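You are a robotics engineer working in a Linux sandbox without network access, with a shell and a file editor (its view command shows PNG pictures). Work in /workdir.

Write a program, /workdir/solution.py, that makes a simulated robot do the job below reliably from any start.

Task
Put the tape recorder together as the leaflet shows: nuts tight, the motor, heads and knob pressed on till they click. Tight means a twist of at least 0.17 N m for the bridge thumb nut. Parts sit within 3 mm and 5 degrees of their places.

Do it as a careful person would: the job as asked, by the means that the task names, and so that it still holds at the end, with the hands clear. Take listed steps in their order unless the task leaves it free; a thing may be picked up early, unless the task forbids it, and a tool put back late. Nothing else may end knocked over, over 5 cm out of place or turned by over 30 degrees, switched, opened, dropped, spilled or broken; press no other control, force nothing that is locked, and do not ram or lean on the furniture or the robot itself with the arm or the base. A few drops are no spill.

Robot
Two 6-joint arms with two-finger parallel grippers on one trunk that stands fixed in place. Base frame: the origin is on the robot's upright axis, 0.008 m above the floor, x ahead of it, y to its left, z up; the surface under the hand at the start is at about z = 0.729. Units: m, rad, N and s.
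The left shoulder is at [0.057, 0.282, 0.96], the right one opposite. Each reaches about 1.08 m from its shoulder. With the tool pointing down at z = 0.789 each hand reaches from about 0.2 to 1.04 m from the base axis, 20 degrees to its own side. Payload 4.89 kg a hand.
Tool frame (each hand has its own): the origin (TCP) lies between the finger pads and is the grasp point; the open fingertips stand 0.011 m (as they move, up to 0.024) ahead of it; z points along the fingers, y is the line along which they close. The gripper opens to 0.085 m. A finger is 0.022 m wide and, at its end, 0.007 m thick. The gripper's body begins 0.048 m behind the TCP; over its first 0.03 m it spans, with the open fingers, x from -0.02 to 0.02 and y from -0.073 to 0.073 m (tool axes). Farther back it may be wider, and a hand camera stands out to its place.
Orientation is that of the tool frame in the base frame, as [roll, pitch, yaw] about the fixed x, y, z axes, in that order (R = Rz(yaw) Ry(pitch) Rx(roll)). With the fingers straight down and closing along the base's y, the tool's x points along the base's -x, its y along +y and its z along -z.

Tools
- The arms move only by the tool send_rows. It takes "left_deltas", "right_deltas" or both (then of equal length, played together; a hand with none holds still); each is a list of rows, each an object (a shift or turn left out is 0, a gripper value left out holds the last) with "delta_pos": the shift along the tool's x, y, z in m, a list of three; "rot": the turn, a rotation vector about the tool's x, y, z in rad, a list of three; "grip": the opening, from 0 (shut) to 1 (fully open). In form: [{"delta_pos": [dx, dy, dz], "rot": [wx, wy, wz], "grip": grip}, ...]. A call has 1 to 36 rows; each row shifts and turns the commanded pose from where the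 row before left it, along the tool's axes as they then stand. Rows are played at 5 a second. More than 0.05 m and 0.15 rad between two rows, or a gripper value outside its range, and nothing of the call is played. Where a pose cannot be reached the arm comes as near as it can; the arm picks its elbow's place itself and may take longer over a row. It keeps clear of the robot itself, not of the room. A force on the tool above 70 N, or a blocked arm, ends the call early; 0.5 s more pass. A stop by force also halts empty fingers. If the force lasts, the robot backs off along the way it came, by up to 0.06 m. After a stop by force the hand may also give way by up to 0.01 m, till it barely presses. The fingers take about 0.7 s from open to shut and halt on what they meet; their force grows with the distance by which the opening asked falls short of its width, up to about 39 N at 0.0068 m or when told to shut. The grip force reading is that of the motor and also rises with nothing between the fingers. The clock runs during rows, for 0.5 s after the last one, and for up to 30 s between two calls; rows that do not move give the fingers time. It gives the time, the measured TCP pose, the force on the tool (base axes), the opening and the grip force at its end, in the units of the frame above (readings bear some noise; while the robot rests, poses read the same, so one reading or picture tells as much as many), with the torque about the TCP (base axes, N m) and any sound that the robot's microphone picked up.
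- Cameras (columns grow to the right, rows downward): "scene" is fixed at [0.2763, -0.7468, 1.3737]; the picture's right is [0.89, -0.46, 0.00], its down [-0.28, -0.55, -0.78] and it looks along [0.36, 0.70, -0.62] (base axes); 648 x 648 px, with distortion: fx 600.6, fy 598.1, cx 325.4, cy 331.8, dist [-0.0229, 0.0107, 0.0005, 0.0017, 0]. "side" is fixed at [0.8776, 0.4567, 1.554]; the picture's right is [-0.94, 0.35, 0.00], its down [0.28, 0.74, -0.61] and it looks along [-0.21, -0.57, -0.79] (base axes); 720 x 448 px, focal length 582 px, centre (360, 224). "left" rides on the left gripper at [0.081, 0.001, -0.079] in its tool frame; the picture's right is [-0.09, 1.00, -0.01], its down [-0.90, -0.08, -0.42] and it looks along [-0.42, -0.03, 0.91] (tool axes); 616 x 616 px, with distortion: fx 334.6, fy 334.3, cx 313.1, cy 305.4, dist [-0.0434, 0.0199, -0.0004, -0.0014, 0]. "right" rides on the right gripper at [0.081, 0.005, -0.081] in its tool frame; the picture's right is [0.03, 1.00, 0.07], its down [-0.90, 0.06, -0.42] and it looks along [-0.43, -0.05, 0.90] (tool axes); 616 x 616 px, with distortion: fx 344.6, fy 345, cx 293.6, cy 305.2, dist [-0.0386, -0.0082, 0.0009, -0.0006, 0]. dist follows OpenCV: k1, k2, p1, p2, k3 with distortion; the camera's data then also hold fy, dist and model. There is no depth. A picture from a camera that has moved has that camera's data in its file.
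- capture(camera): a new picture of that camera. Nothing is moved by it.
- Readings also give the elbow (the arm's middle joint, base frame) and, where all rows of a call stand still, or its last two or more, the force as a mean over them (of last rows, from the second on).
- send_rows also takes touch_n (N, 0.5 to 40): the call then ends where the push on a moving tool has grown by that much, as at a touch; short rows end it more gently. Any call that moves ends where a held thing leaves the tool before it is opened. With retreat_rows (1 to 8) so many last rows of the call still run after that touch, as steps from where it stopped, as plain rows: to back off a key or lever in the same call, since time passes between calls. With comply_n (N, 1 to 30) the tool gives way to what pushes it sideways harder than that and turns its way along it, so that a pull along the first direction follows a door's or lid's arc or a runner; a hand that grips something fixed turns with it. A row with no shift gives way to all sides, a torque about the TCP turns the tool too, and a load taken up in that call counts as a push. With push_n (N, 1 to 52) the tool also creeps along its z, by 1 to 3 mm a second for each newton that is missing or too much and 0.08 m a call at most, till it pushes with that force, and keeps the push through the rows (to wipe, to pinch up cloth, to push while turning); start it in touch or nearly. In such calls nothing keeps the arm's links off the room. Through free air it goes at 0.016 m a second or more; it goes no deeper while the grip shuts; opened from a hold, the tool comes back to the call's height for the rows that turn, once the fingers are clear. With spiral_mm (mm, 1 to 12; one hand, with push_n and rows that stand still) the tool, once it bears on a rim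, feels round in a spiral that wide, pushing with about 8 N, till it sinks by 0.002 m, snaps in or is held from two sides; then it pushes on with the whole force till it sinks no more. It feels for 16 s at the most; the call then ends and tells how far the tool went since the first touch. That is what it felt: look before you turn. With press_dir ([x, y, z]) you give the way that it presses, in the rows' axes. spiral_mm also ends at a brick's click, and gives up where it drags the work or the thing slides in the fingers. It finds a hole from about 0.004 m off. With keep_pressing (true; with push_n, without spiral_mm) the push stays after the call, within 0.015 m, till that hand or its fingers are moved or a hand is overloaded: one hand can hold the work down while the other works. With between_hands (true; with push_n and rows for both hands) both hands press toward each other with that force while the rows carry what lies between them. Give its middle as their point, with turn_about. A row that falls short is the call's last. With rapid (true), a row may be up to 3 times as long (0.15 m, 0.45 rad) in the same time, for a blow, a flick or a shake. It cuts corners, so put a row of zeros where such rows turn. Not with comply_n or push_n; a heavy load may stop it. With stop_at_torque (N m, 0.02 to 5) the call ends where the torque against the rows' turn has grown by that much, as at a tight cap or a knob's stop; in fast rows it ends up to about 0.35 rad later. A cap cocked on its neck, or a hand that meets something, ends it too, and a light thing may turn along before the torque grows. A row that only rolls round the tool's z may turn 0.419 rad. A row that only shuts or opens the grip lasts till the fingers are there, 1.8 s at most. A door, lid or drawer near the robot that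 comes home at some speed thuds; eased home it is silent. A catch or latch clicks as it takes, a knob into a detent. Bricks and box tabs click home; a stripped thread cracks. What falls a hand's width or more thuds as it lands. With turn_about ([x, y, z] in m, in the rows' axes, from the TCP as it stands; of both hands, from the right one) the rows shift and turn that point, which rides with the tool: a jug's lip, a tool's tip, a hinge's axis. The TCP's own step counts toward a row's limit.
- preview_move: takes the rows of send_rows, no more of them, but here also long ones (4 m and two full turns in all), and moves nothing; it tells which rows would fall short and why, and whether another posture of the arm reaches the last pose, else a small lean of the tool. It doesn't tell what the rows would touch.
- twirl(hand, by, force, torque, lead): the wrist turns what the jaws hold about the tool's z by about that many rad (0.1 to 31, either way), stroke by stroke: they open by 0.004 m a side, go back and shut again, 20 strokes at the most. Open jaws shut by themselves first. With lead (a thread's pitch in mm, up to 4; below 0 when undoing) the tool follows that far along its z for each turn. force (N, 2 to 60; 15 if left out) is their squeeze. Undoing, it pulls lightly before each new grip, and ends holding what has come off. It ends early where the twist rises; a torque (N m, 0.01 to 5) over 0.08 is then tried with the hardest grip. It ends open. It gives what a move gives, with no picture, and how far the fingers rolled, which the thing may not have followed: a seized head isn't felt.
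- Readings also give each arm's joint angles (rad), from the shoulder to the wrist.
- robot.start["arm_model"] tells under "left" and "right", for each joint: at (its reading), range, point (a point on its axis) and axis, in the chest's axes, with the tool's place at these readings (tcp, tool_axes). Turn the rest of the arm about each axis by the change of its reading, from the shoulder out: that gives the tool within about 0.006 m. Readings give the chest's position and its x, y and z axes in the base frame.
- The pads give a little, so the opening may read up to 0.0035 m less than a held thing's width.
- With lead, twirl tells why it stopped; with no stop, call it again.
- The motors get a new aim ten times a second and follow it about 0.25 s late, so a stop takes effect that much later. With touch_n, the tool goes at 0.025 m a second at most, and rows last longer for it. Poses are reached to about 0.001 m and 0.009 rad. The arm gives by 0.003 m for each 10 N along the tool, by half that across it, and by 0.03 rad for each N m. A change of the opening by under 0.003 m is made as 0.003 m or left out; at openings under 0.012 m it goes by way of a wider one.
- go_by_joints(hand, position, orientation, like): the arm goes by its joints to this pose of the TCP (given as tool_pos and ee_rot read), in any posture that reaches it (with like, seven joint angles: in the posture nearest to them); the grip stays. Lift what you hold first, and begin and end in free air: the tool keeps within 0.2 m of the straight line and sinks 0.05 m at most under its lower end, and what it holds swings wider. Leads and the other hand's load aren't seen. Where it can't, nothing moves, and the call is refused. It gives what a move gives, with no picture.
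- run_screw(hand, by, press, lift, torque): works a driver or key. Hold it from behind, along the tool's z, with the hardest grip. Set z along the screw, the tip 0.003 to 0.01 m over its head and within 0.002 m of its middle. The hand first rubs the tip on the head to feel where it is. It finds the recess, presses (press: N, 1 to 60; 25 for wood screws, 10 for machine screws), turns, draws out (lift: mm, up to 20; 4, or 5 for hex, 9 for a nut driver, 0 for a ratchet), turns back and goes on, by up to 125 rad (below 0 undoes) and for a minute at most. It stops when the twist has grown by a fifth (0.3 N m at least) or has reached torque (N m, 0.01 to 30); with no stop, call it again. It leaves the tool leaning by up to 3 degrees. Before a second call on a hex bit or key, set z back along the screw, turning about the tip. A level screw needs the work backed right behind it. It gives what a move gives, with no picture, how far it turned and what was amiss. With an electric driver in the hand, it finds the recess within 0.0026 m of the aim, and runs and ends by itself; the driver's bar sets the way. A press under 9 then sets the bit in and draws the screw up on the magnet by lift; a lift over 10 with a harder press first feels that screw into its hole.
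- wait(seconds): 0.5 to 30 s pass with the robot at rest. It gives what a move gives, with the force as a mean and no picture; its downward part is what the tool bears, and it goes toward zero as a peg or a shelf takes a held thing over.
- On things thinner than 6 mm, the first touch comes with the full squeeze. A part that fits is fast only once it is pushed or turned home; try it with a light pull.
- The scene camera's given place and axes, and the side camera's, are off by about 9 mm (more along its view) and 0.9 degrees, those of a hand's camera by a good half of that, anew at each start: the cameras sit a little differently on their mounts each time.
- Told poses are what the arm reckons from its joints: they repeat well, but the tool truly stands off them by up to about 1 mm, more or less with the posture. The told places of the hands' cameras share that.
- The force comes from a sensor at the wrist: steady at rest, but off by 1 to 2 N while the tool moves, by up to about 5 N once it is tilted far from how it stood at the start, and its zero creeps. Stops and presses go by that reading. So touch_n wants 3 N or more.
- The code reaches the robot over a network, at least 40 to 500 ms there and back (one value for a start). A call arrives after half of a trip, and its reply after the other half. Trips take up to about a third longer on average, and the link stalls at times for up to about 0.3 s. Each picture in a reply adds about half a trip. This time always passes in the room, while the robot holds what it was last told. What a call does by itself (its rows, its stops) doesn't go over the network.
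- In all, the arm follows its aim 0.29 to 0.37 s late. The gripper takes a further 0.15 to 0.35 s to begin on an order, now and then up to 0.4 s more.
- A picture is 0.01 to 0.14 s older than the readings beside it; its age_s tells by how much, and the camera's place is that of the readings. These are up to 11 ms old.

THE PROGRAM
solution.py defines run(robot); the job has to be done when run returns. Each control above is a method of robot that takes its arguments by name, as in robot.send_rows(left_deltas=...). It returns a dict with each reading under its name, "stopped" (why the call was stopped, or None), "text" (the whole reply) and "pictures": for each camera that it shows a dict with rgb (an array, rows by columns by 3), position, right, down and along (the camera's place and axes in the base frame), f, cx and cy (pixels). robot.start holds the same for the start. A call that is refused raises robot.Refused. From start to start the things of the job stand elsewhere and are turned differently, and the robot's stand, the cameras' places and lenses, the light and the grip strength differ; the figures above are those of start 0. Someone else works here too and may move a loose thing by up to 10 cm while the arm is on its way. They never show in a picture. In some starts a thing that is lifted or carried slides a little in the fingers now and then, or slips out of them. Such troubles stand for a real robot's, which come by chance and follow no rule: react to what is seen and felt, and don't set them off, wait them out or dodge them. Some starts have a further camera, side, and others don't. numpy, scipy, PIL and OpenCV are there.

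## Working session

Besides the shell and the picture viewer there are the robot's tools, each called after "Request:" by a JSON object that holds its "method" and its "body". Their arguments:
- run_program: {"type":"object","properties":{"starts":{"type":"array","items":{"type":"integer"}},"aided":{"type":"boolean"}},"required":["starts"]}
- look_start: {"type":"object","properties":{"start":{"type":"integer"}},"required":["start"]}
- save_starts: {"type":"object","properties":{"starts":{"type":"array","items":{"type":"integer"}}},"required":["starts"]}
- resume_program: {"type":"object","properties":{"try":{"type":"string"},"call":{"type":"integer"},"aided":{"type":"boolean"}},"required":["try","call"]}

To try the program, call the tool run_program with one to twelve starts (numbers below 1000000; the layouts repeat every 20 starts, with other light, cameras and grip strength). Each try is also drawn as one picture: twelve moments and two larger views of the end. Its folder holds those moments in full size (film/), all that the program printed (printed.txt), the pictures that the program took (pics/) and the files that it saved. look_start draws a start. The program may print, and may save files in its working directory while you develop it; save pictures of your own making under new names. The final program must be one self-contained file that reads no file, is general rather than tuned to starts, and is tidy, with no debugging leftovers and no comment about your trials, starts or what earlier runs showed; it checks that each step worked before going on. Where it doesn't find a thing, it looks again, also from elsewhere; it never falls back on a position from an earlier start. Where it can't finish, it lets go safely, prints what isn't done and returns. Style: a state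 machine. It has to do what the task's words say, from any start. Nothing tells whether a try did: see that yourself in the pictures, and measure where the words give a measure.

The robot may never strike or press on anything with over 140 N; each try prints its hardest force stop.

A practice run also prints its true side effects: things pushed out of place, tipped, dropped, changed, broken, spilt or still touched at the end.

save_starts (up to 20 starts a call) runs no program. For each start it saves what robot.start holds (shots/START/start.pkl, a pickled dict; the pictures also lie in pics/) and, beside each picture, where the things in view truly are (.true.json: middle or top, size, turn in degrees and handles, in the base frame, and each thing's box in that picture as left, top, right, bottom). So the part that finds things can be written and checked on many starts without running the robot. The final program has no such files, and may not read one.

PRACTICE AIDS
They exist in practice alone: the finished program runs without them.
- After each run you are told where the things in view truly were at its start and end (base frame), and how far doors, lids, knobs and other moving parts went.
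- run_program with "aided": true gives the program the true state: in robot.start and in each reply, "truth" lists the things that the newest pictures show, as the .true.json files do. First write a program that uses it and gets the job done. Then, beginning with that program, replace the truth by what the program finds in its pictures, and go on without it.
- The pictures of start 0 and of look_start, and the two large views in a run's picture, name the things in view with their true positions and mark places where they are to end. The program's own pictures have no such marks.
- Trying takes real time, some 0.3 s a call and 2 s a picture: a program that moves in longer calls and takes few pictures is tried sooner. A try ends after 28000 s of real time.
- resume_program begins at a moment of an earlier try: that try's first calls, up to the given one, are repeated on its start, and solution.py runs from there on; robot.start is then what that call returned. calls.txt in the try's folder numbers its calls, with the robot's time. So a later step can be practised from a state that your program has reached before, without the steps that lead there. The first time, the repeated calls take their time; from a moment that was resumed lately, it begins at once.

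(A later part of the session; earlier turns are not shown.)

```bash
cd /workdir && cat parts/30_vision.py parts/40_arm.py
```

```text
# ---------------------------------------------------------------------------------------------------------- pictures

EDGE_NOISE = 0.7  # pixels
FAINT = 0.018  # the slope of the log brightness, per cell, below which an edge is lost in the grain
DIRECTIONS = 12
COMPASS = np.array([(np.cos(angle), np.sin(angle), 0) for angle in full_circle(16) + np.pi / 16])
ANY = (-999, 999)
SOFTNESS = (7, 0.12, 0.2)
PAINTS = {  # ranges of hue, saturation and brightness, where the mat is a grey of brightness one
    'red': ((-16, 10), (0.33, 1), ANY), 'orange': ((12, 33), (0.55, 1), ANY), 'tan': ((14, 36), (0.25, 0.6), ANY),
    'brass': ((29, 54), (0.33, 1), ANY), 'yellow': ((34, 58), (0.45, 1), ANY), 'green': ((118, 158), (0.22, 1), ANY),
    'blue': ((204, 228), (0.38, 1), ANY), 'cream': (ANY, (0, 0.2), (0.6, 9)), 'steel': (ANY, (0, 0.13), (0.3, 9)),
    'white': (ANY, (0, 0.1), (0.7, 9)), 'dark': (ANY, (0, 0.2), (0, 1.1)), 'black': (ANY, ANY, (0, 0.5))}


class View:
    """A picture of a hand's camera, with the state of that hand."""

    def __init__(self, picture, arm):
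        self.arm, self.tool, self.gap = arm, arm.tool.copy(), arm.gap
        self.fingers, self.loads = Shape(finger_pieces(arm.gap)), []
        self.image = cv2.GaussianBlur(np.asarray(picture['rgb'], np.float32), (0, 0), 0.7)
        axes = np.column_stack([picture['right'], picture['down'], picture['along']])
        self.told = pose(picture['position'], Rotation.from_matrix(axes).as_matrix())
        self.focal = np.array([picture['f'], picture.get('fy', picture['f'])])
        self.centre = np.array([picture['cx'], picture['cy']])
        self.lens = np.asarray(picture.get('dist', np.zeros(5)), float)

    @property
    def frame(self):
        return self.told @ self.arm.camera_fix

    @property
    def eye(self):
        return self.frame[:3, 3]

    def project(self, points):
        points = apply(inverse(self.frame), points)
        depth = np.maximum(points[..., 2], 1e-3)
        x, y = np.clip(points[..., 0] / depth, -1.5, 1.5), np.clip(points[..., 1] / depth, -1.5, 1.5)
        k1, k2, p1, p2, k3 = self.lens
        square = x * x + y * y
        radial = 1 + square * (k1 + square * (k2 + square * k3))
        return np.stack([x * radial + 2 * p1 * x * y + p2 * (square + 2 * x * x),
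                         y * radial + 2 * p2 * x * y + p1 * (square + 2 * y * y)], axis=-1) * self.focal + self.centre

    def rays(self, pixels):
        plane = cv2.undistortPoints(((pixels - self.centre) / self.focal)[:, None], np.eye(3), self.lens)[:, 0]
        return unit(np.column_stack([plane, np.ones(len(plane))])) @ self.frame[:3, :3].T

    def shows(self, points, margin=4 * MM):
        """Which points lie in the picture, clear of the fingers and of what they hold."""
        to_tool, pixels = inverse(self.tool), self.project(points)
        return ((pixels > 6) & (pixels < np.array(self.image.shape[1::-1]) - 7)).all(axis=1) \
            & ~self.fingers.hides(apply(to_tool, points), apply(to_tool, self.eye), margin) \
            & in_sight(points, self.eye, self.loads)

    def sample(self, pixels):
        places = np.asarray(pixels, np.float32).reshape(len(pixels), -1, 2)
        colours = cv2.remap(self.image, places, None, cv2.INTER_CUBIC, borderMode=cv2.BORDER_REPLICATE)
        return colours.reshape(*pixels.shape[:-1], 3)

    def snap(self, pixels, normals, reach):
        """How far along each normal the nearest clear edge lies, in pixels, and how much that is worth."""
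        steps = np.arange(-reach - 1, reach + 1.01, 0.5)
        along = normals[:, ::-1] * (1, -1)
        places = pixels[:, None, None] + steps[:, None, None] * normals[:, None, None] \
            + np.array([[-1], [0], [1]]) * along[:, None, None]
        profile = self.sample(places).mean(axis=2)
        slope = np.linalg.norm(profile[:, 2:] - profile[:, :-2], axis=2)
        before, peak, after, steps = slope[:, :-2], slope[:, 1:-1], slope[:, 2:], steps[2:-2]
        merit = np.where((peak >= before) & (peak > after), np.sqrt(peak) * np.exp(-0.7 * (steps / reach) ** 2), 0)
        best = np.arange(len(pixels)), merit.argmax(axis=1)
        before, peak, after, found = before[best], peak[best], after[best], merit[best] > 0
        offsets = np.where(found, steps[best[1]] + (before - after) / 4 / np.minimum(before - 2 * peak + after, -1e-6), 0)
        return offsets, found * peak ** 2 / (peak ** 2 + 64) / (1 + (offsets / (0.3 * reach)) ** 2)

    def measure(self, points, ways, reach):
        """For points on edges: pixels gained across the edge per metre moved, pixels missing, and weights."""
        pixels = self.project(points)
        slopes = np.stack([self.project(points + axis * 1e-5) - pixels for axis in np.eye(3)], axis=1) / 1e-5
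        along = (slopes * ways[:, :, None]).sum(axis=1)
        normals = unit(along)[:, ::-1] * (1, -1)
        offsets, weights = self.snap(pixels, normals, reach) if len(points) else (np.zeros(0), np.zeros(0))
        return (slopes * normals[:, None]).sum(axis=2), offsets, weights / EDGE_NOISE ** 2


@dataclass(eq=False)
class Thing:
    """A part where it was seen."""
    kind: Kind
    shape: Shape
    frame: np.ndarray
    score: float = 0.0

    @property
    def middle(self):
        return apply(self.frame, self.shape.middle)

    @property
    def tilt(self):
        return angle_between(self.frame[:3, 2], UP)

    @property
    def corners(self):
        return apply(self.frame, self.shape.edge_points)

    def at(self, frame):
        return Thing(self.kind, self.shape, frame)

    def turned(self, axes):
        """The thing turned in its own frame, about its middle."""
        return self.at(self.frame @ pose(self.shape.middle, axes) @ pose(-self.shape.middle))

    def hides(self, points, eye, margin=-0.1 * MM):
        back = inverse(self.frame)
        return self.shape.hides(apply(back, points), apply(back, eye), margin)

    def outline(self, eye):
        """The points and directions of the edges that the thing turns to the eye."""
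        eye = apply(inverse(self.frame), eye)
        points, ways = self.shape.edges(eye)
        seen = ~self.shape.hides(points, eye)
        return apply(self.frame, points[seen]), ways[seen] @ self.frame[:3, :3].T


def in_sight(points, eye, blockers):
    seen = np.ones(len(points), bool)
    for blocker in blockers:
        seen &= ~blocker.hides(points, eye, 0.8 * MM)
    return seen


def edge_terms(thing, view, reach, blockers=(), margin=4 * MM):
    points, ways = thing.outline(view.eye)
    seen = view.shows(points, margin) & in_sight(points, view.eye, blockers)
    return (points[seen], *view.measure(points[seen], ways[seen], reach))


def motion_columns(points, slopes, frame):
    """What a small shift and turn in a frame does to the edges' offsets."""
    return np.hstack([slopes @ frame[:3, :3], np.cross(points - frame[:3, 3], slopes) @ frame[:3, :3]])


def motion(values):
    return pose(values[:3], turn(values[3:6]))


def solve(terms, values, spreads):
    """One step of weighted least squares, with the values drawn toward zero by their spreads."""
    columns, offsets, weights = (np.concatenate(column) for column in zip(*terms))
    stiffness = 1 / np.asarray(spreads) ** 2
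    return values + np.linalg.solve(columns.T @ (columns * weights[:, None]) + np.diag(stiffness),
                                    columns.T @ (offsets * weights) - stiffness * values)


def fit(thing, views, freedom, blockers=(), reaches=(4, 3, 2, 2), axes=np.eye(3), margin=4 * MM):
    """Moves the thing till its edges lie on those in the views. Its freedom is in mm and degrees, along the axes."""
    pivot, first, values = pose(thing.middle, axes), thing.frame, np.zeros(6)
    for reach in reaches if views else ():
        terms = []
        for view in views:
            points, slopes, offsets, weights = edge_terms(thing, view, reach, blockers, margin)
            terms.append((motion_columns(points, slopes, pivot), offsets, weights))
        values = solve(terms, values, np.array(freedom) * np.repeat((MM, DEG), 3))
        thing.frame = pivot @ motion(values) @ inverse(pivot) @ first
    return thing


class Overhead:
    """A patch of a view, redrawn as from straight above, in which a thing's likeness can be slid about."""

    def __init__(self, view, middle, span, margin, cell, stride=1):
        self.view, self.middle, self.cell, self.stride = view, np.array(middle, float), cell, stride
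        self.span, self.margin = int(span / cell), int(margin / cell)
        steps = np.arange(-self.span - self.margin, self.span + self.margin + 1) * cell
        self.grid = self.middle + steps[:, None, None] * X + steps[:, None] * Y
        coarse = self.grid[::4, ::4]
        shown = view.shows(coarse.reshape(-1, 3)).reshape(coarse.shape[:2])
        self.shown = cv2.resize(shown.astype(np.float32), self.grid.shape[:2]) > 0.99
        self.colours = np.maximum(view.sample(view.project(self.grid)) / view.arm.mat_colour, 0.01).astype(np.float32)
        self.paints = {}

    def paint(self, name):
        """How well each cell's hue, saturation and brightness suit a paint."""
        if name not in self.paints:
            hue, saturation, brightness = cv2.split(cv2.cvtColor(self.colours, cv2.COLOR_RGB2HSV))
            match = 1.0
            for value, (low, high), soft in zip(((hue + 60) % 360 - 60, saturation, brightness), PAINTS[name], SOFTNESS):
                match = match * np.clip(1 + np.minimum(value - low, high - value) / soft, 0, 1)
            self.paints[name] = np.where(self.shown, match, np.float32(0.4))
        return self.paints[name]

    def contrast(self):
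        """The products of the colour slopes along x and y, without those of soft shadows."""
        levels = np.log(self.colours + 0.15)
        levels = cv2.GaussianBlur(levels, (0, 0), 0.6) - cv2.GaussianBlur(levels, (0, 0), 4)
        along_x, along_y = np.gradient(levels, axis=(0, 1))
        return [(a * b).sum(axis=2) for a, b in ((along_x, along_x), (along_x, along_y), (along_y, along_y))]

    def plain(self):
        xx, _, yy = self.contrast
        return np.where(self.shown, 1 / (1 + ((xx + yy) / (3 * FAINT) ** 2) ** 2), np.float32(0.7))

    def edges(self):
        """For each direction, how clearly an edge runs that way through each cell."""
        xx, xy, yy = self.contrast
        whole = (xx + yy + FAINT ** 2 + 0.3 * cv2.GaussianBlur(xx + yy, (0, 0), 2.5)) / 1.1
        maps = []
        for angle in np.arange(DIRECTIONS) * np.pi / DIRECTIONS:
            cosine, sine = float(np.cos(angle)), float(np.sin(angle))
            across = (xx * sine ** 2 - 2 * xy * sine * cosine + yy * cosine ** 2) / whole
            clear = np.where(self.shown, np.minimum(across, 1) ** 3, np.float32(0.25))
            maps.append(cv2.dilate(clear, np.ones((2 * self.stride - 1,) * 2)))
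        return maps

    def cells(self, points):
        """Where the points appear, in cells from the middle."""
        eye = self.view.eye
        rays = points - eye
        return (eye + rays * (self.middle[2] - eye[2]) / rays[:, 2:] - self.middle)[:, :2] / self.cell

    def slide(self, maps, points):
        """The mean of the maps at the points, for every level shift within the span."""
        size, stride = 2 * self.span + 1, self.stride
        corners = np.clip(np.rint(self.cells(points)).astype(int) + self.margin, 0, 2 * self.margin)
        total = np.zeros((size, size), np.float32)[::stride, ::stride].copy()
        for values, (row, column) in zip(maps, corners.tolist()):
            total += values[row:row + size:stride, column:column + size:stride]
        return total / max(len(points), 1)

    def likeness(self, thing, blockers=()):
        """How much the patch looks like the thing, by its edges, paints and plain surroundings, for every shift."""
        eye = self.view.eye
        points, ways = thing.outline(eye)
        seen = in_sight(points, eye, blockers)
        runs = self.cells(points[seen] + ways[seen] * 1e-4) - self.cells(points[seen])
        directions = np.rint(heading(runs.T) / np.pi * DIRECTIONS).astype(int) % DIRECTIONS
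        scores = self.slide([self.edges[direction] for direction in directions], points[seen])
        spots = apply(thing.frame, thing.shape.spots)
        seen = ~thing.hides(spots, eye) & in_sight(spots, eye, blockers)
        for name in set(thing.shape.paints[seen]) - {''}:
            scores *= 0.15 + 0.85 * self.slide(itertools.repeat(self.paint(name)),
                                               spots[seen & (thing.shape.paints == name)])
        around = points[(self.cells(points) @ COMPASS[:, :2].T).argmax(axis=0)] + COMPASS * 6 * self.cell
        return scores * (0.3 + 0.7 * self.slide(itertools.repeat(self.plain), around))

    def peak(self, scores):
        """The best score and the shift that gives it."""
        index = np.unravel_index(scores.argmax(), scores.shape)
        return float(scores[index]), np.append((np.array(index) * self.stride - self.span) * self.cell, 0)


# -------------------------------------------------------------------------------------------------------------- arms

ROW_STEP, ROW_TURN, ROWS_PER_CALL = 0.045, 0.14, 36
FULL_GAP = 0.085
SQUEEZE = 0.009  # how far the opening asked falls short of a width for the full grip
STILL = {'delta_pos': [0, 0, 0]}


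class Slipped(Exception):
    """The held part has left the fingers."""


class Blocked(Exception):
    """The hand did not get where it was sent."""


def grip_row(gap):
    return {'grip': float(np.clip(gap / FULL_GAP, 0, 1))}


def roll_rows(angle, count):
    return [{'rot': [0, 0, float(angle / count)]}] * count


class Arm:
    """One arm with its gripper and camera. Each move starts from the measured pose, which takes out earlier errors."""

    def __init__(self, robot, side):
        self.robot, self.side = robot, side
        self.sign = 1 if side == 'left' else -1
        self.parking = pose((0.4, self.sign * 0.45, 1.035), tool_axes(0))
        self.camera_fix = np.eye(4)
        self.mat_colour = np.full(3, 145.0)
        self.held_gap, self.clicked = None, False
        self.read(robot.start)
        model = robot.start['arm_model'][side]
        points = np.array(model['point']) + robot.start['chest position']
        across = np.array(model['axis'][1])
        self.base = points[0]
        self.upper_arm, self.forearm = (np.linalg.norm(np.cross(points[b] - points[a], across))
                                        for a, b in ((1, 3), (3, 4)))
        self.side_step = (points[6] - points[0]) @ across
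        self.wrist_step = abs((points[6] - points[5]) @ model['axis'][5])
        self.hand_length = abs((np.array(model['tcp']) - model['point'][5]) @ model['axis'][6])

    def read(self, reply):
        def reading(name):
            return reply[f'{self.side}_{name}']
        self.tool = pose(reading('tool_pos'), Rotation.from_euler('xyz', reading('ee_rot')).as_matrix())
        self.force, self.gap, self.stopped = np.array(reading('ft_force')), reading('finger_gap'), reply['stopped'] or ''
        self.clicked |= any(sound in str(reply.get('heard')) for sound in ('snap', 'click'))
        if self.held_gap and ('left the tool' in self.stopped or self.gap < self.held_gap - 0.005):
            self.held_gap = None
            raise Slipped

    def posture(self, tool):
        """The arm's heading and the places of its wrist joints for a tool pose."""
        outer = tool[:3, 3] - self.hand_length * tool[:3, 2]
        way = heading(outer - self.base) - np.arcsin(self.side_step / max(apart(outer, self.base), 0.2))
        across = np.array([-np.sin(way), np.cos(way), 0])
        middle = outer + self.wrist_step * unit(np.cross(across, tool[:3, 2]))
        return way, outer, middle, middle - self.side_step * across

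    def roll(self, tool):
        """The hand's turn against the arm's heading, which the last joint has to make."""
        return wrapped(tool_yaw(tool) - self.posture(tool)[0])

    def strain(self, tool):
        """Zero for an easy pose, one at the end of the arm's reach or of its wrist's turn."""
        stretch = np.linalg.norm(self.posture(tool)[3] - self.base)
        far = (stretch - (self.upper_arm + self.forearm - 0.046)) / 0.04
        return max(0.0, far, (0.26 - stretch) / 0.08, (abs(self.roll(tool)) - 120 * DEG) / (40 * DEG))

    def effort(self, tool):
        """What a pose costs the arm; it likes its own side, and keeps away from where the other hand waits."""
        strain = max(self.strain(tool), 2.0 - apart(self.posture(tool)[1], self.parking[:3, 3] * (1, -1, 1)) / 0.17)
        across = max(0.0, -self.sign * tool[1, 3])
        return np.inf if strain >= 1 else 2 * strain ** 2 + 0.05 * abs(self.roll(tool)) + across

    def route(self, start, goal, step=ROW_STEP):
        """Poses, a row apart, on the straight way; the hand turns the way round that its last joint allows."""
        spin = self.roll(goal) + self.posture(goal)[0] - self.roll(start) - self.posture(start)[0]
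        tilt = turn_vector((turn(UP * spin) @ start[:3, :3]).T @ goal[:3, :3])
        shift = goal[:3, 3] - start[:3, 3]
        count = int(np.ceil(max(np.linalg.norm(shift) / step, np.hypot(spin, np.linalg.norm(tilt)) / ROW_TURN, 1)))
        return [pose(start[:3, 3] + shift * part, turn(UP * spin * part) @ start[:3, :3] @ turn(tilt * part))
                for part in np.linspace(0, 1, count + 1)]

    def send(self, rows, **options):
        self.read(self.robot.send_rows(**{f'{self.side}_deltas': rows}, **options))

    def move(self, *goals, step=ROW_STEP, gap=None, **options):
        """Goes through the goals on straight lines and tells whether it got there without a stop."""
        poses = [self.tool]
        for goal in goals:
            poses += self.route(poses[-1], goal, step)[1:]
        steps = [inverse(before) @ after for before, after in zip(poses, poses[1:])]
        rows = [{'delta_pos': each[:3, 3].tolist(), 'rot': turn_vector(each[:3, :3]).tolist()} for each in steps]
        if gap is not None:
            rows[0].update(grip_row(gap))
        for first in range(0, len(rows), ROWS_PER_CALL):
            self.send(rows[first:first + ROWS_PER_CALL], **options)
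            if self.stopped:
                return False
        return True

    def lift(self, height, step=0.01, **options):
        return self.move(shifted(self.tool, UP * height), step=step, **options)

    def sink(self, level, force, step=0.003):
        """Goes straight down to a level, or till it touches; gives how far above the level it stands."""
        self.lift(level - self.tool[2, 3], step, touch_n=force)
        return self.tool[2, 3] - level

    def settle(self, goal):
        """Goes to the goal and takes out what is missing; the arm follows only whole millimetres."""
        self.move(goal)
        for _ in range(2):
            missing = goal[:3, 3] - self.tool[:3, 3]
            if np.abs(missing[:2]).max() > 0.6 * MM:
                self.move(shifted(self.tool, np.round(missing, 3)))

    def grip(self, gap):
        self.send([grip_row(gap)])

    def let_go(self, play):
        self.held_gap = None
        self.grip(self.gap + play)

    def look(self):
        self.read(self.robot.wait(seconds=0.5))
        return View(self.robot.capture(camera=self.side)['pictures'][self.side], self)
```

```bash
cd /workdir && cat parts/45_finding.py parts/50_bench.py
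```

```text
# ---------------------------------------------------------------------------------------------------- finding things

def nearest_views(views, points, count, blockers=()):
    """The views that show most of the points, from nearest and not from low down."""
    middle, worth = points.mean(axis=0), {}
    for view in views:
        if len(views) == 1 or angle_between(view.eye - middle, UP) < 66 * DEG:
            share = (view.shows(points) & in_sight(points + UP * 0.003, view.eye, blockers)).mean()
            if share > 0.3:
                worth[view] = share ** 2 / np.linalg.norm(view.eye - middle)
    return sorted(worth, key=worth.get, reverse=True)[:count]


def grade(thing, views, blockers=()):
    """Scores the thing where it is, by the better of the nearest views that show it."""
    scores = []
    for view in nearest_views(views, thing.corners[::3], 4, blockers):
        cell = np.clip(np.linalg.norm(view.eye - thing.middle) / 330, 0.6 * MM, 1.2 * MM)
        patch = Overhead(view, thing.middle, 1.2 * MM, thing.shape.extent + 0.015, cell)
        scores.append(patch.likeness(thing, blockers).max())
    thing.score = float(sum(sorted(scores)[-3:]) / np.clip(len(scores), 2 if len(views) > 3 else 1, 3))
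    return thing


def edge_matches(thing, views, blockers):
    """From zero to one, how well the views bear out each point of the thing's edges that they should show."""
    return np.concatenate([[], *[edge_terms(thing, view, 3, blockers)[3] for view in views]]) * EDGE_NOISE ** 2


def evidence(thing, views, blockers=()):
    """Counts for the thing each of its edges that the views show, and against it each that they lack."""
    return (edge_matches(thing, views, blockers) - 0.25).sum()


def support(thing, views, blockers=()):
    """The share of the thing's edges that the views bear out; few edges in sight count for less."""
    matches = edge_matches(thing, views, blockers)
    return matches.sum() / (len(matches) + 20)


def rim_sightings(view, middle, span, scales):
    """Where the case's red rim may lie in a view: poses with their scales, either way round."""
    patch = Overhead(view, middle + UP * WASHER * MM, span, 0.165, 1.3 * MM, 3)
    red = cv2.dilate(patch.paint('red'), np.ones((7, 7), np.uint8))
    steps = np.linspace(-0.9, 0.9, 10)
    square = np.array([(a, b, 0) for step in steps for side in (-1, 1) for a, b in ((step, side), (side, step))])
    found = []
    for scale, yaw in itertools.product(scales, np.arange(0, 180, 3) * DEG):
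        frame = pose(patch.middle, turn(UP * yaw))
        rim, inside = (patch.slide([red] * len(square), apply(frame, square * size * scale * MM))
                       for size in ((114.5, 79, 0), (102, 66, 0)))
        score, shift = patch.peak(cv2.GaussianBlur(rim - inside, (0, 0), 0.7))
        found.append((score, shift, yaw, scale))
    score, shift, yaw, scale = max(found, key=lambda entry: entry[0])
    return [(pose(middle + shift, turn(UP * (yaw + flip))), scale) for flip in (0, np.pi) if score > 0.25]


def find_case(views, middle, span, scales):
    """The likeliest case in any of the views, with its scale."""
    found = [(Thing(CASE, None, None), 1.0)]
    for view in views:
        for frame, scale in rim_sightings(view, middle, span, scales):
            case = lock_on(Thing(CASE, Shape(CASE.pieces, scale), frame), view, 0.008, 0.012)
            found.append((grade(case, [view]), scale))
    return max(found, key=lambda entry: entry[0].score)


def pad_terms(view, reach):
    """The edges of the open finger pads that stand out against the table."""
    tip = tip_reach(view.gap) - 0.4 * MM
    edges = [((-10.6 * MM, 0, tip + z * MM), UP) for z in np.linspace(-33, -6, 10)]
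    edges += [((x * MM, 0, tip), X) for x in np.linspace(-6, 6, 8)]
    points = np.array([point + Y * side * view.gap / 2 for side in (-1, 1) for point, _ in edges])
    ways = np.array([way for _, way in edges] * 2)
    points = apply(view.tool, points)
    return (points, *view.measure(points, ways @ view.tool[:3, :3].T, reach))


def lock_on(case, view, span, depth):
    """The case as this view alone shows it, within a level span and a depth of where it is thought to be."""
    patch = Overhead(view, case.frame[:3, 3] + UP * WASHER * MM, span, 0.17, 1.3 * MM)
    lifts = np.outer(np.arange(-depth, depth + 1e-6, 0.003), unit(view.eye - case.middle))
    _, shift, lift = max([(*patch.peak(patch.likeness(case.at(shifted(case.frame, lift)))), lift) for lift in lifts],
                         key=lambda entry: entry[0])
    return fit(case.at(shifted(case.frame, shift + lift)), [view], (4, 4, 4, 1, 1, 2), reaches=(3, 3, 2, 2, 2))


def calibrate(arm, views, case, scale):
    """Finds how a hand's camera sits on its bracket, from the case and the finger pads; gives the case and its scale.

    The unknowns are the case's pose and scale, the camera's seat, and a small error of the arm in each view.
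    """
    spreads = [0.03] * 3 + [0.002, 0.002, 0.1, 0.05] + [0.005] * 3 + [0.01] * 3 + ([3e-4] * 3 + [7e-4] * 3) * len(views)
    values, first_frame, first_told = np.zeros(len(spreads)), case.frame, [view.told for view in views]
    for pad_reach in (0, 0, 10, 7, 5, 3, 2, 2):
        terms = []
        for index, view in enumerate(views):
            seen = case if pad_reach else lock_on(case, view, 0.025, 0.006 if values.any() else 0.03)
            points, slopes, offsets, weights = edge_terms(seen, view, 2)
            thought = apply(case.frame @ inverse(seen.frame), points)
            columns = np.zeros((len(points), len(values)))
            columns[:, :6] = motion_columns(thought, slopes, case.frame)
            columns[:, 6] = (slopes * (thought - case.frame[:3, 3])).sum(axis=1)
            columns[:, 7:13] = columns[:, 13 + 6 * index:19 + 6 * index] = -motion_columns(thought, slopes, view.frame)
            terms.append((columns, offsets + (slopes * (points - thought)).sum(axis=1), weights))
            if pad_reach:
                points, slopes, offsets, weights = pad_terms(view, pad_reach)
                columns = np.zeros((len(points), len(values)))
                columns[:, 7:13] = -motion_columns(points, slopes, view.frame)
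                terms.append((columns, offsets, weights / len(views)))
        values = solve(terms, values, spreads)
        case = Thing(CASE, Shape(CASE.pieces, scale * (1 + values[6])), first_frame @ motion(values))
        arm.camera_fix = motion(values[7:])
        for index, view in enumerate(views):
            told = first_told[index] @ motion(values[13 + 6 * index:])
            view.tool, view.told = told @ inverse(view.told) @ view.tool, told
    return case, scale * (1 + values[6])


def learn_mat_colour(arm, views, level):
    places = np.array([(x, y, level) for x in np.arange(0.45, 0.85, 0.01) for y in np.arange(-0.3, 0.3, 0.01)])
    arm.mat_colour = np.median(np.vstack([view.sample(view.project(places))[view.shows(places, 0.01)]
                                          for view in views if view.arm is arm]), axis=0)


def resting_pose(shape, axes, place):
    """The pose of a shape so turned that lies with its middle over a place."""
    middle = axes @ shape.middle
    return pose(place - np.array([middle[0], middle[1], (shape.edge_points @ axes[2]).min()]), axes)


def sightings(patch, kind, shape, rests, level, blockers=()):
    """The likeliest few poses of a kind in a patch, on a top at that level."""
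    if cv2.blur(patch.paint(kind.key_paint) * (1 - patch.plain) * patch.shown, (7, 7)).max() < 0.15:
        return []
    found = []
    for rest in rests:
        yaws = full_circle(91 if kind is BRIDGE else 1 if kind.is_round and rest % 180 == 0 else 24)
        frames = [resting_pose(shape, turn(UP * yaw) @ turn(X * rest * DEG), (*patch.middle[:2], level)) for yaw in yaws]
        stack = np.array([patch.likeness(Thing(kind, shape, frame), blockers) for frame in frames])
        scores = stack.max(axis=0)
        for _ in range(2):
            score, shift = patch.peak(scores)
            row, column = np.unravel_index(scores.argmax(), scores.shape)
            if score > 0.08:
                found.append(Thing(kind, shape, shifted(frames[stack[:, row, column].argmax()], shift), score))
            cv2.circle(scores, (int(column), int(row)), int(0.015 / patch.cell), 0, -1)
    return found


def thin_out(things, count):
    """The best of the things, each well away from the better ones or lying another way."""
    kept = []
    for thing in sorted(things, key=lambda thing: -thing.score):
        if all(apart(thing.middle, other.middle) > 0.01 or angle_between(thing.frame[:3, 2], other.frame[:3, 2]) > 0.5
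               for other in kept):
            kept.append(thing)
    return kept[:count]


def propped(bridge, views):
    """The bridge lifted and tilted as the views together show it best, for it may lie on its rest or lean against it."""
    patches = [Overhead(view, bridge.middle, 0.015, 0.1, 1.2 * MM, 2) for view in views]
    tilts = [(0, 0), (10, 0), (-10, 0), (20, 0), (-20, 0), (0, 4), (0, -4)]
    level = bridge.turned(bridge.frame[:3, :3].T @ turn(UP * heading(bridge.frame[:3, 0])))
    found = []
    for lift, tilt, yaw in itertools.product(np.arange(-3, 13, 3) * MM, tilts, (-2, 0, 2)):
        thing = level.at(shifted(level.frame, UP * lift)).turned(turn(np.array([*tilt, yaw]) * DEG))
        score, shift = patches[0].peak(sum(patch.likeness(thing) for patch in patches))
        found.append((score, shifted(thing.frame, shift)))
    return bridge.at(max(found, key=lambda entry: entry[0])[1])


def refine(thing, views, blockers, tilting):
    """Fits and grades a sighting, and settles which way round it lies."""
    near = nearest_views(views, thing.corners[::3], 5, blockers)
    twins = [thing.turned(Rotation.from_euler('xyz', angles, degrees=True).as_matrix()) for angles in thing.kind.twins]
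    if thing.kind is BRIDGE and near:
        twins = [fit(propped(twin, near[:3]), near, (5, 5, 5, 10, 10, 5), blockers, (7, 6, 5, 4, 3, 2, 2)) for twin in twins]
    else:
        twins = [fit(twin, near, (3, 3, 1, tilting, tilting, 8), blockers, (4, 3, 2, 2)) for twin in twins]
    return grade(max(twins, key=lambda twin: evidence(twin, near, blockers)), views, blockers)


def locate(thing, views, blockers):
    """The thing as close views show it near its supposed place, whichever way it lies."""
    found = [thing]
    for view in views if thing.kind is not BRIDGE else ():
        patch = Overhead(view, thing.middle, 0.012, thing.shape.extent + 0.02, 0.7 * MM)
        found += sightings(patch, thing.kind, thing.shape, thing.kind.rests, thing.corners[:, 2].min(), blockers)
    likely = thin_out([grade(each, views, blockers) for each in thin_out(found[1:], 8) + found[:1]], 4)
    likely = [refine(each, views, blockers, 4) for each in likely]
    least = 0.75 * max(each.score for each in likely)
    return max((each for each in likely if each.score >= least), key=lambda each: evidence(each, views, blockers))


def standing_points(views, level):
    """Points high above the table, such as the leaflet's print, from features that two views share."""
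    finder, matcher = cv2.SIFT_create(700), cv2.BFMatcher()
    features = []
    for view in views:
        keys, codes = finder.detectAndCompute(view.image.mean(axis=2).astype(np.uint8), None)
        if len(keys) > 1:
            features.append((view, view.rays(np.array([key.pt for key in keys])), codes))
    points = [np.empty((0, 3))]
    for (first, rays, codes), (second, other_rays, other_codes) in itertools.combinations(features, 2):
        base = second.eye - first.eye
        if first.arm is not second.arm or not 0.06 < np.linalg.norm(base) < 0.3:
            continue
        pairs = np.array([(best.queryIdx, best.trainIdx) for best, rival in matcher.knnMatch(codes, other_codes, 2)
                          if best.distance < 0.75 * rival.distance], int).reshape(-1, 2)
        ours, theirs = rays[pairs[:, 0]], other_rays[pairs[:, 1]]
        normals = np.cross(ours, theirs)
        sines = np.maximum(np.linalg.norm(normals, axis=1), 1e-6)
        ranges = (np.cross(base, theirs) * normals).sum(axis=1) / sines ** 2
        meet = (np.abs(normals @ base) / sines < 2 * MM) & (sines > 0.12) & (ranges > 0.13) & (ranges < 0.8)
        points.append(first.eye + ours[meet] * ranges[meet, None])
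    points = np.vstack(points)
    points = np.unique(np.round(points[(points[:, 2] > level + 0.045) & (points[:, 2] < level + 0.35)] / 0.008), axis=0)
    return 0.008 * points[cKDTree(points).query_ball_point(points, 4, return_length=True) >= 4]


def leaning_boards(points, level):
    """Points that fill leaning boards such as the leaflet, and points beside these, where the boards may still reach."""
    chance, step = np.random.default_rng(0), 0.012
    boards, fringes = [np.empty((0, 3))], [np.empty((0, 3))]
    while len(points) >= 18:
        trios = points[chance.integers(len(points), size=(600, 3))]
        normals = unit(np.cross(trios[:, 1] - trios[:, 0], trios[:, 2] - trios[:, 0]))
        leaning = (np.abs(np.abs(normals[:, 2]) - 0.5) < 0.2) & (normals[:, 0] * normals[:, 2] < -0.2)
        on_planes = (np.abs(((points - trios[:, :1]) * normals[:, None]).sum(axis=2)) < 0.007) & leaning[:, None]
        face = points[on_planes[on_planes.sum(axis=1).argmax()]]
        if len(face) < 18:
            break
        middle = face.mean(axis=0)
        normal = np.linalg.svd(face - middle)[2][2]
        along = unit(np.cross(UP, normal))
        slope = np.cross(normal, along)
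        lanes = np.unique(np.rint((face - middle) @ along / step)[:, None] + np.arange(-4, 5))
        sure = np.isin(lanes - 3, lanes) & np.isin(lanes + 3, lanes)
        feet = middle - slope * (middle[2] - level) / slope[2] + np.outer(lanes * step, along)
        for part, rise in itertools.product((1, 0.6, 0.3), np.arange(0, 0.33, step)):
            boards.append(feet[sure] + slope * (1, 1, part) * rise)
            fringes.append(feet[~sure] + slope * (1, 1, part) * rise)
        points = points[np.abs((points - middle) @ normal) > 0.02]
    return np.vstack(boards), np.vstack(fringes)


# --------------------------------------------------------------------------------------------------------- the bench

WORK_MIDDLE = np.array([0.72, 0.0, 0.735])  # where the first look is aimed
MAP_CELL, MAP_SPAN = 0.005, 0.7
LEAST_SCORE = 0.18


def distance_from(cells):
    return cv2.distanceTransform((~cells).astype(np.uint8), cv2.DIST_L2, 5) * MAP_CELL


class Bench:
    """What is known of the work place: the case, the loose and the fitted parts, the mat and what else stands about."""

    def __init__(self):
        self.level, self.scale = WORK_MIDDLE[2], 1.0
        self.assembly, self.loose, self.decoys = [], [], []
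        self.boards = self.fringes = np.empty((0, 3))
        steps = np.arange(-round(MAP_SPAN / MAP_CELL), round(MAP_SPAN / MAP_CELL) + 1) * MAP_CELL
        self.map_points = WORK_MIDDLE * (1, 1, 0) + steps[:, None, None] * X + steps[:, None] * Y
        self.bare = np.zeros(self.map_points.shape[:2], bool)
        self.mat = self.bare.copy()

    @property
    def case(self):
        return self.assembly[0]

    @property
    def things(self):
        return self.assembly + self.loose

    def shape(self, kind):
        return Shape(kind.pieces, self.scale)

    def holder(self, step):
        return next(thing for thing in self.assembly if thing.kind is step.holder)

    def seat(self, step):
        return self.holder(step).frame @ pose(np.array([*step.place, step.level]) * self.scale * MM)

    def move_case(self, frame):
        change = frame @ inverse(self.case.frame)
        for thing in self.assembly:
            thing.frame = change @ thing.frame

    def cell(self, place):
        return tuple(np.clip(np.rint((place - self.map_points[0, 0]).T[:2] / MAP_CELL).astype(int), 0, len(self.bare) - 1))

    def around(self, place, radius):
        return np.linalg.norm((self.map_points - place)[..., :2], axis=2) < radius

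    def footprints(self, things, margin=0.0):
        covered = np.zeros(self.bare.shape, np.uint8)
        for thing in things:
            cells = (thing.corners - self.map_points[0, 0])[:, 1::-1] / MAP_CELL
            cv2.fillConvexPoly(covered, cv2.convexHull(np.rint(cells).astype(np.int32)), 1)
        return distance_from(covered > 0) <= margin

    def chart(self, views):
        """Maps the bare stretches of the table, the mat that the case stands on, and the leaflet."""
        points = self.map_points + UP * self.level
        self.bare = self.footprints([self.case], 0.02)
        for view in views:
            colours = cv2.GaussianBlur(view.image / view.arm.mat_colour.astype(np.float32), (0, 0), 1.5)
            _, saturation, brightness = cv2.split(cv2.cvtColor(colours, cv2.COLOR_RGB2HSV))
            slope = np.hypot(*np.gradient(np.log(brightness + 0.15)))
            plain = (saturation < 0.09) & (brightness > 0.45) & (brightness < 1.45) & (slope < FAINT)
            _, labels, sizes, _ = cv2.connectedComponentsWithStats(cv2.erode(plain.astype(np.uint8), np.ones((3, 3))))
            wide = ((sizes[:, cv2.CC_STAT_AREA] > 5000)[labels] & (labels > 0)).astype(np.uint8)
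            steep = unit(view.eye - points)[..., 2] > 0.5
            self.bare |= steep & (cv2.remap(wide, view.project(points).astype(np.float32), None, cv2.INTER_NEAREST) > 0)
        open_ground = cv2.morphologyEx(self.bare.astype(np.uint8), cv2.MORPH_OPEN, np.ones((7, 7)))
        labels = cv2.connectedComponents(open_ground, connectivity=4)[1]
        outline = cv2.minAreaRect(cv2.findNonZero((labels == labels[self.cell(self.case.middle)]).astype(np.uint8)))
        self.mat = cv2.fillConvexPoly(0 * open_ground, np.rint(cv2.boxPoints(outline)).astype(np.int32), 1) > 0
        self.boards, self.fringes = leaning_boards(standing_points(views, self.level), self.level)

    def search(self, kinds, views, region, level, every_rest):
        """Candidates for the kinds in a region of the map, on a top at that level."""
        shapes, seen = {kind: self.shape(kind) for kind in kinds}, {kind: [] for kind in kinds}
        for stride, group in ((1, [kind for kind in shapes if kind is not BRIDGE]), (2, set(shapes) & {BRIDGE})):
            size = 0.11 * stride
            for tile in np.unique(np.rint(self.map_points[region] / size), axis=0) if group else ():
                place = tile * size + UP * (level + 0.01)
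                for view in nearest_views(views, place + COMPASS * size / 2.5, 3 * stride):
                    patch = Overhead(view, place, size / 2 + 0.005, 0.05 * stride, (0.8 + 0.2 * stride) * MM, stride)
                    for kind in group:
                        seen[kind] += sightings(patch, kind, shapes[kind], kind.rests[:None if every_rest else 1], level)
        found = []
        for kind, things in seen.items():
            things = [thing for thing in thin_out(things, 40) if region[self.cell(thing.middle)] and self.is_new(thing)]
            things = things[:2] if kind is BRIDGE else [grade(thing, views, self.assembly) for thing in things[:12]]
            found += [refine(thing, views, self.assembly, 1) for thing in thin_out(things, 4) if thing.score > 0.1]
        return sorted(found, key=lambda thing: -thing.score)

    def take_stock(self, wanted, views, region, level, every_rest):
        """Looks for the wanted kinds, one of each entry, and adds what it finds to the loose parts."""
        wanted = list(wanted)
        for thing in self.search(wanted, views, region, level, every_rest):
            if thing.score > LEAST_SCORE and thing.kind in wanted and self.is_new(thing):
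                wanted.remove(thing.kind)
                self.loose.append(thing)
        self.bare |= self.footprints([thing for thing in self.loose if thing.kind is not BRIDGE], 0.011)

    def is_new(self, thing):
        """Whether no known thing fills the place that this one needs, and no close look has ruled it out."""
        for other in self.things:
            small, large = sorted((thing, other), key=lambda each: each.shape.extent)
            depths = large.shape.distances(apply(inverse(large.frame) @ small.frame, small.shape.spots)).min(axis=1)
            if (depths < -0.8 * MM).mean() > 0.2 or np.linalg.norm(thing.middle - other.middle) < 0.009:
                return False
        return not any(decoy.kind is thing.kind and apart(decoy.middle, thing.middle) < 0.005 for decoy in self.decoys)

    def roomy_spots(self, part):
        """Places on the bare mat, well apart, where the part can be set down."""
        others = self.footprints([thing for thing in self.things if thing is not part])
        room = np.minimum(distance_from(others | ~self.bare | ~self.mat), 0.055)
        merit = np.where(room > part.shape.extent + 0.008, room, -1.0) if part.kind is not BRIDGE else room
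        merit = merit - 0.04 * np.linalg.norm(self.map_points - (0.6, 0, 0), axis=2)
        spots = []
        while len(spots) < 8 and merit.max() > -0.5:
            spots.append(self.map_points[np.unravel_index(merit.argmax(), merit.shape)] + UP * self.level)
            merit[self.around(spots[-1], 0.07)] = -1
        return spots
```

```bash
cd /workdir && cat parts/60_planning.py
```

```text
# ---------------------------------------------------------------------------------------------------------- planning

HALF_PAD = 0.011
WRIST_RADIUS = 0.065
PICK_PLAY, PUT_PLAY = 0.012, 0.007  # how much wider than a part the fingers open
UPRIGHT = 28 * DEG
SET_DOWN_COST = 3.0
TRAVEL_HEIGHT = 0.095  # of an empty hand above the table; it clears the case's spindles


class Room:
    """The things around the hand as points, and what it costs to stand among them."""

    def __init__(self, bench, without=None):
        self.bench, self.level = bench, bench.level
        points = [bench.boards]
        for thing in bench.things:
            if thing is not without:
                shape = thing.shape
                points += [thing.corners, apply(thing.frame, shape.spots)]
                if thing.kind in (CASE, BRIDGE):
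                    grid = np.array([(x, y, 1) for x in np.linspace(-1, 1, 17) for y in np.linspace(-1, 1, 11)])
                    points.append(apply(thing.frame, shape.middles[0] + grid * shape.halves[0]))
        self.points = np.vstack(points)
        before_mat = bench.mat.any(axis=0) & ~np.maximum.accumulate(bench.mat, axis=0)
        unknown = ~bench.bare & ~before_mat & ~bench.footprints(bench.loose, 0.006)
        beside_mat = bench.map_points[::3, ::3][(unknown & (distance_from(bench.mat) > 0.06))[::3, ::3]]
        clutter = [bench.map_points[unknown & bench.mat] + UP * 0.008, beside_mat + UP * 0.04, beside_mat + UP * 0.09]
        self.clutter = np.vstack([np.vstack(clutter) + UP * bench.level, bench.fringes])

    def tops(self):
        """A map of the highest thing near each place."""
        tops, points = np.full(self.bench.bare.shape, self.level), np.vstack([self.points, self.clutter + UP * 0.025])
        points = points[points[:, 2] < self.level + TRAVEL_HEIGHT]
        np.maximum.at(tops, self.bench.cell(points), points[:, 2])
        return cv2.dilate(tops, cv2.getStructuringElement(cv2.MORPH_ELLIPSE, (9, 9)))

    def raised(self, tool, load=None):
        """The tool pose lifted clear of everything below it. A load, given in the tool's frame, is kept low."""
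        points, tops = apply(tool, hand_shape(0.05).edge_points), self.level + TRAVEL_HEIGHT
        if load:
            points = np.vstack([points, apply(tool, load.corners)])
            tops = np.maximum(self.tops[self.bench.cell(points)], self.level + 0.8 * load.shape.height) + 0.012
        return shifted(tool, UP * max(0.0, (tops - points[:, 2]).max()))

    def way(self, arm, goal, gap, load):
        """Poses that lead up and across to above the goal, nearer to the robot where the leaflet is in the way."""
        for detour in np.outer((0, 0.02, 0.05, 0.08, 0.12), UP - X):
            ends = [self.raised(tool, load) for tool in (arm.tool, goal)]
            line = arm.route(*[shifted(tool, detour) for tool in ends], 0.014 if load else 0.04)
            if load and not detour.any():
                needed = np.array([self.raised(shifted(tool, -UP * TRAVEL_HEIGHT), load)[2, 3] for tool in line])
                needed = cv2.dilate(np.append(needed[:-1], ends[1][2, 3]), np.ones((3, 1))).ravel()
                roof = np.minimum(np.maximum.accumulate(needed), np.maximum.accumulate(needed[::-1])[::-1])
                line = [shifted(tool, UP * (height - tool[2, 3])) for tool, height in zip(line, roof)]
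            if all(self.crowding(arm, tool, gap) == 0 for tool in line):
                break
        return [ends[0], *line, ends[1]] if detour.any() else line

    def clearance(self, arm, tool, gap):
        """How near the hand and wrist come to known things; all but the fingers keep a margin besides."""
        hand, wrist = hand_shape(gap), np.array(arm.posture(tool)[1:])
        points = self.points[self.points[:, 2] > apply(tool, hand.edge_points)[:, 2].min() - 0.3 * MM]
        local = apply(inverse(tool), points)
        local = local[(np.abs(local - (0.02, 0, -0.085)) < (0.1, 0.1, 0.13)).all(axis=1)]
        margins = np.where(hand.halves[:, 1] > 0.01, 0.004, 0)
        return min((hand.distances(local) - margins).min(initial=0.02), wrist[:, 2].min() - self.level - WRIST_RADIUS,
                   np.linalg.norm(points[::3, None] - wrist, axis=2).min(initial=1) - WRIST_RADIUS)

    def crowding(self, arm, tool, gap):
        clearance = self.clearance(arm, tool, gap)
        if clearance < 0:
            return np.inf
        local = apply(inverse(tool), self.clutter)
        local = local[(np.abs(local[:, :2]) < 0.1).all(axis=1)]
        brushed = (hand_shape(gap).distances(local).min(axis=1) < 0.002).sum() \
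            + (np.linalg.norm(self.clutter - arm.posture(tool)[2], axis=1) < WRIST_RADIUS).sum()
        return 3 * max(0.0, 1 - clearance / 0.006) ** 2 + 0.4 * np.sqrt(brushed)

    def easiest(self, arm, tools, gap, extra=None, limit=np.inf):
        """The cost and the index of the best of some tool poses, with an extra cost for each; None if none will do."""
        efforts = np.array([arm.effort(tool) for tool in tools]) + (0 if extra is None else extra)
        best = limit, None
        for index in efforts.argsort():
            if efforts[index] >= best[0]:
                break
            cost = efforts[index] + self.crowding(arm, tools[index], gap)
            if cost < best[0]:
                best = cost, index
        return best if best[1] is not None else (np.inf, None)


@dataclass
class Grasp:
    """A way to hold a part: the tool in the part's frame, and the part's direction that is up when it is put down."""
    tool: np.ndarray
    width: float
    top: np.ndarray
    cost: float


@dataclass
class Plan:
    """One carry of a part: to its seat, or to a place on the mat from where that is easier."""
    cost: float
    arm: Arm = None
    grasp: Grasp = None
    pick: np.ndarray = None
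    put: np.ndarray = None
    to_seat: bool = False


def piece_width(shape, piece, way):
    return 2 * shape.halves[piece] @ (X if shape.is_round[piece] else np.abs(np.rint(way)))


def grasp_at(shape, tip, axes, top, cost, piece=0):
    width = piece_width(shape, piece, axes[:, 1])
    return Grasp(pose(tip - axes[:, 2] * tip_reach(width), axes), width, top, cost)


def top_grasps(part):
    """Grasps from above for a part that stands upright."""
    yaws = full_circle(1 if part.kind.is_round else 2 if part.kind is BRIDGE else 4)
    leans, shifts = ((0,), (0, -12, 12, -24, 24)) if part.kind is BRIDGE else ((0, 15, -15, 30, -30), (0, -4, 4))
    for yaw, lean, shift in itertools.product(yaws, leans, shifts):
        rise = HALF_PAD * np.sin(lean * DEG)
        tip = turn(UP * yaw) @ (rise + shift * MM, 0, abs(rise) + part.kind.tips * part.shape.size)
        cost = abs(lean) / 15 + 0.8 * abs(shift) / max(shifts) + 0.5 * abs(np.sin(yaw))
        if not (lean and shift):
            yield grasp_at(part.shape, tip, tool_axes(yaw, lean * DEG), UP, cost)
            if part.kind is FLYWHEEL:
                yield grasp_at(part.shape, tip + UP * 0.018, tool_axes(yaw, lean * DEG), UP, cost + 1.5, piece=1)


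def side_grasps(part):
    """Slanting grasps by which a quarter turn of the hand stands up a part that lies, or lays down one that is upside down."""
    shape, up = part.shape, part.frame[2, :3]
    ledge = part.kind.ledge * shape.size
    if part.tilt > 150 * DEG:
        swing, goals = np.pi / 2, [turn(UP * yaw) @ X for yaw in full_circle(8 if part.kind.is_round else 4)]
    else:
        swing, goals = min(part.tilt, 100 * DEG), [UP]
    for goal, low, yaw in itertools.product(goals, np.array((41, 33, 25)) * DEG, (0, np.pi)):
        across = unit(np.cross(up, goal))
        top, lean = turn(across * swing) @ up, low if yaw else low - swing
        axes = np.column_stack([np.cross(across, up), across, up]) @ tool_axes(yaw, lean)
        floors = (shape.edge_points @ up).min(), ledge or (shape.edge_points @ top).min()
        depths = [max(floor + MM + HALF_PAD * abs(axes[:, 0] @ way), (ledge + 0.007) * way[2] - 0.004)
                  for floor, way in zip(floors, (up, top))]
        tip = np.linalg.solve([up, top, across], [*depths, across @ shape.middle])
        if swing - low < 60 * DEG < swing and (part.kind.is_round or np.abs(across).max() > 0.97):
            yield grasp_at(shape, tip, axes, top, abs(abs(lean) - swing / 2))


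def steep_grasps(part):
    """Grasps from above that only move a part, however it lies: across one of its pieces, or end to end."""
    shape, up = part.shape, part.frame[2, :3]
    holds = [(shape.middle, UP, shape.height, 1)] if part.kind.is_round else []
    for piece in np.flatnonzero(shape.solid):
        ways = [unit(np.cross(up, UP) + 1e-6 * X)] if shape.is_round[piece] else np.eye(3)
        holds += [(shape.middles[piece], way, piece_width(shape, piece, way), min(piece, 1)) for way in ways]
    for (middle, way, width, cost), yaw, lean in itertools.product(holds, (0, np.pi), (0, 20 * DEG, -20 * DEG)):
        if abs(way @ up) < 0.6 and 0.004 < width < FULL_GAP - PICK_PLAY:
            along = unit(np.cross(way, up))
            axes = np.column_stack([along, way, np.cross(along, way)]) @ tool_axes(yaw, lean)
            corner = np.abs(up @ axes[:, :2]) @ (HALF_PAD, width / 2 + 0.012)
            deepest = min((middle @ up - (shape.edge_points @ up).min() - MM - corner) / -(axes[:, 2] @ up), 0.01)
            for depth, shift in itertools.product({deepest, min(deepest, 2 * MM)}, (0, -0.005, 0.005)):
                tool = pose(middle + axes @ (shift, 0, depth - tip_reach(width)), axes)
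                inside = hand_shape(width).distances(apply(inverse(tool), shape.edge_points)).min() < -0.3 * MM
                if depth > 0 and not inside:
                    yield Grasp(tool, width, up, cost + abs(lean) + 100 * (abs(shift) + deepest - depth + apart(middle, UP) / 3))


class Planner:
    """Chooses the arm, the grasp and the turn of the hand for a part's next carry."""

    def __init__(self, bench, arms, part, seat):
        self.bench, self.arms, self.part, self.seat = bench, arms, part, seat
        self.room, self.spots = Room(bench, part), bench.roomy_spots(part)
        self.seat_costs = {arm: min(self.reach(arm, seat, grasp, PUT_PLAY)[0] + grasp.cost for grasp in top_grasps(part))
                           for arm in arms}

    def reach(self, arm, frame, grasp, play, shunned=()):
        """The cost and the tool's pose for holding the part in a pose; a round part that stands offers many."""
        spins = full_circle(36 if self.part.kind.is_round and frame[2, 2] > np.cos(UPRIGHT) else 1)
        tools = [frame @ pose(axes=turn(UP * spin)) @ grasp.tool for spin in spins]
        extra = [sum(2 for other in shunned if apart(tool[:3, 3], other[:3, 3]) < 0.008
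                     and abs(tool[:3, 1] @ other[:3, 1]) > 0.8) for tool in tools]
        cost, index = self.room.easiest(arm, tools, grasp.width + play, extra)
        return cost, tools[index or 0]

    def onward(self, frame):
        """What the rest of the way to the seat would cost from a pose on the mat."""
        part = self.part.at(frame)
        if part.tilt < UPRIGHT:
            above = pose(part.middle + UP * 0.02, tool_axes(0))
            return min(arm.effort(above) + self.seat_costs[arm] for arm in self.arms)
        picks = [self.reach(arm, frame, grasp, PICK_PLAY)[0] + grasp.cost for arm in self.arms for grasp in side_grasps(part)]
        return min(picks, default=1) + round(part.tilt / (np.pi / 2)) * SET_DOWN_COST + min(self.seat_costs.values())

    def set_down(self, arm, grasp, limit=np.inf):
        """The cost and the tool's pose for setting the part down on the mat, with what it costs from there on."""
        axes = Rotation.align_vectors([UP], [grasp.top])[0].as_matrix()
        least = round(angle_between(grasp.top, UP) / (np.pi / 2)) * SET_DOWN_COST + min(self.seat_costs.values())
        frames = [resting_pose(self.part.shape, turn(UP * yaw) @ axes, spot)
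                  for spot in self.spots for yaw in full_circle(12)]
        efforts = [arm.effort(frame @ grasp.tool) + apart(frame[:3, 3], self.part.middle) for frame in frames]
        best = np.inf, None
        for index in np.argsort(efforts):
            if efforts[index] + least + 0.3 >= min(best[0], limit):
                break
            frame, tool = frames[index], frames[index] @ grasp.tool
            covered = self.bench.footprints([self.part.at(frame)]) & ~self.bench.bare
            cost = efforts[index] + self.room.crowding(arm, tool, grasp.width + PICK_PLAY) + np.sqrt(covered.sum())
            free = self.part.shape.distances(apply(inverse(frame), self.room.points)).min() > 0.008
            if free and cost + least < min(best[0], limit):
                best = min(best, (cost + self.onward(frame), tool), key=lambda entry: entry[0])
        return best

    def plan(self, current_arm, shunned):
        """The cheapest plan; its cost is infinite if there is none. Picks like the shunned ones cost more."""
        upright, best, picks = self.part.tilt < UPRIGHT, Plan(np.inf), []
        grasps = [(grasp, upright) for grasp in (top_grasps if upright else side_grasps)(self.part)]
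        for (grasp, fits), arm in itertools.product(grasps + [(grasp, False) for grasp in steep_grasps(self.part)], self.arms):
            cost = grasp.cost + 0.3 * (arm is not current_arm)
            if cost + (0 if fits else SET_DOWN_COST) < best.cost:
                pick_cost, pick = self.reach(arm, self.part.frame, grasp, PICK_PLAY, shunned)
                picks.append(Plan(cost + pick_cost, arm, grasp, pick))
                put_cost, put = self.reach(arm, self.seat, grasp, PUT_PLAY) if fits else (np.inf, None)
                if cost + pick_cost + put_cost < best.cost:
                    best = Plan(cost + pick_cost + put_cost, arm, grasp, pick, put, True)
        for start in sorted(picks, key=lambda plan: plan.cost + (plan.grasp.top @ self.part.frame[2, :3]) * SET_DOWN_COST):
            if start.cost + SET_DOWN_COST < best.cost:
                cost, put = self.set_down(start.arm, start.grasp, best.cost - start.cost - SET_DOWN_COST)
                if start.cost + SET_DOWN_COST + cost < best.cost:
                    best = Plan(start.cost + SET_DOWN_COST + cost, start.arm, start.grasp, start.pick, put)
        return best
```

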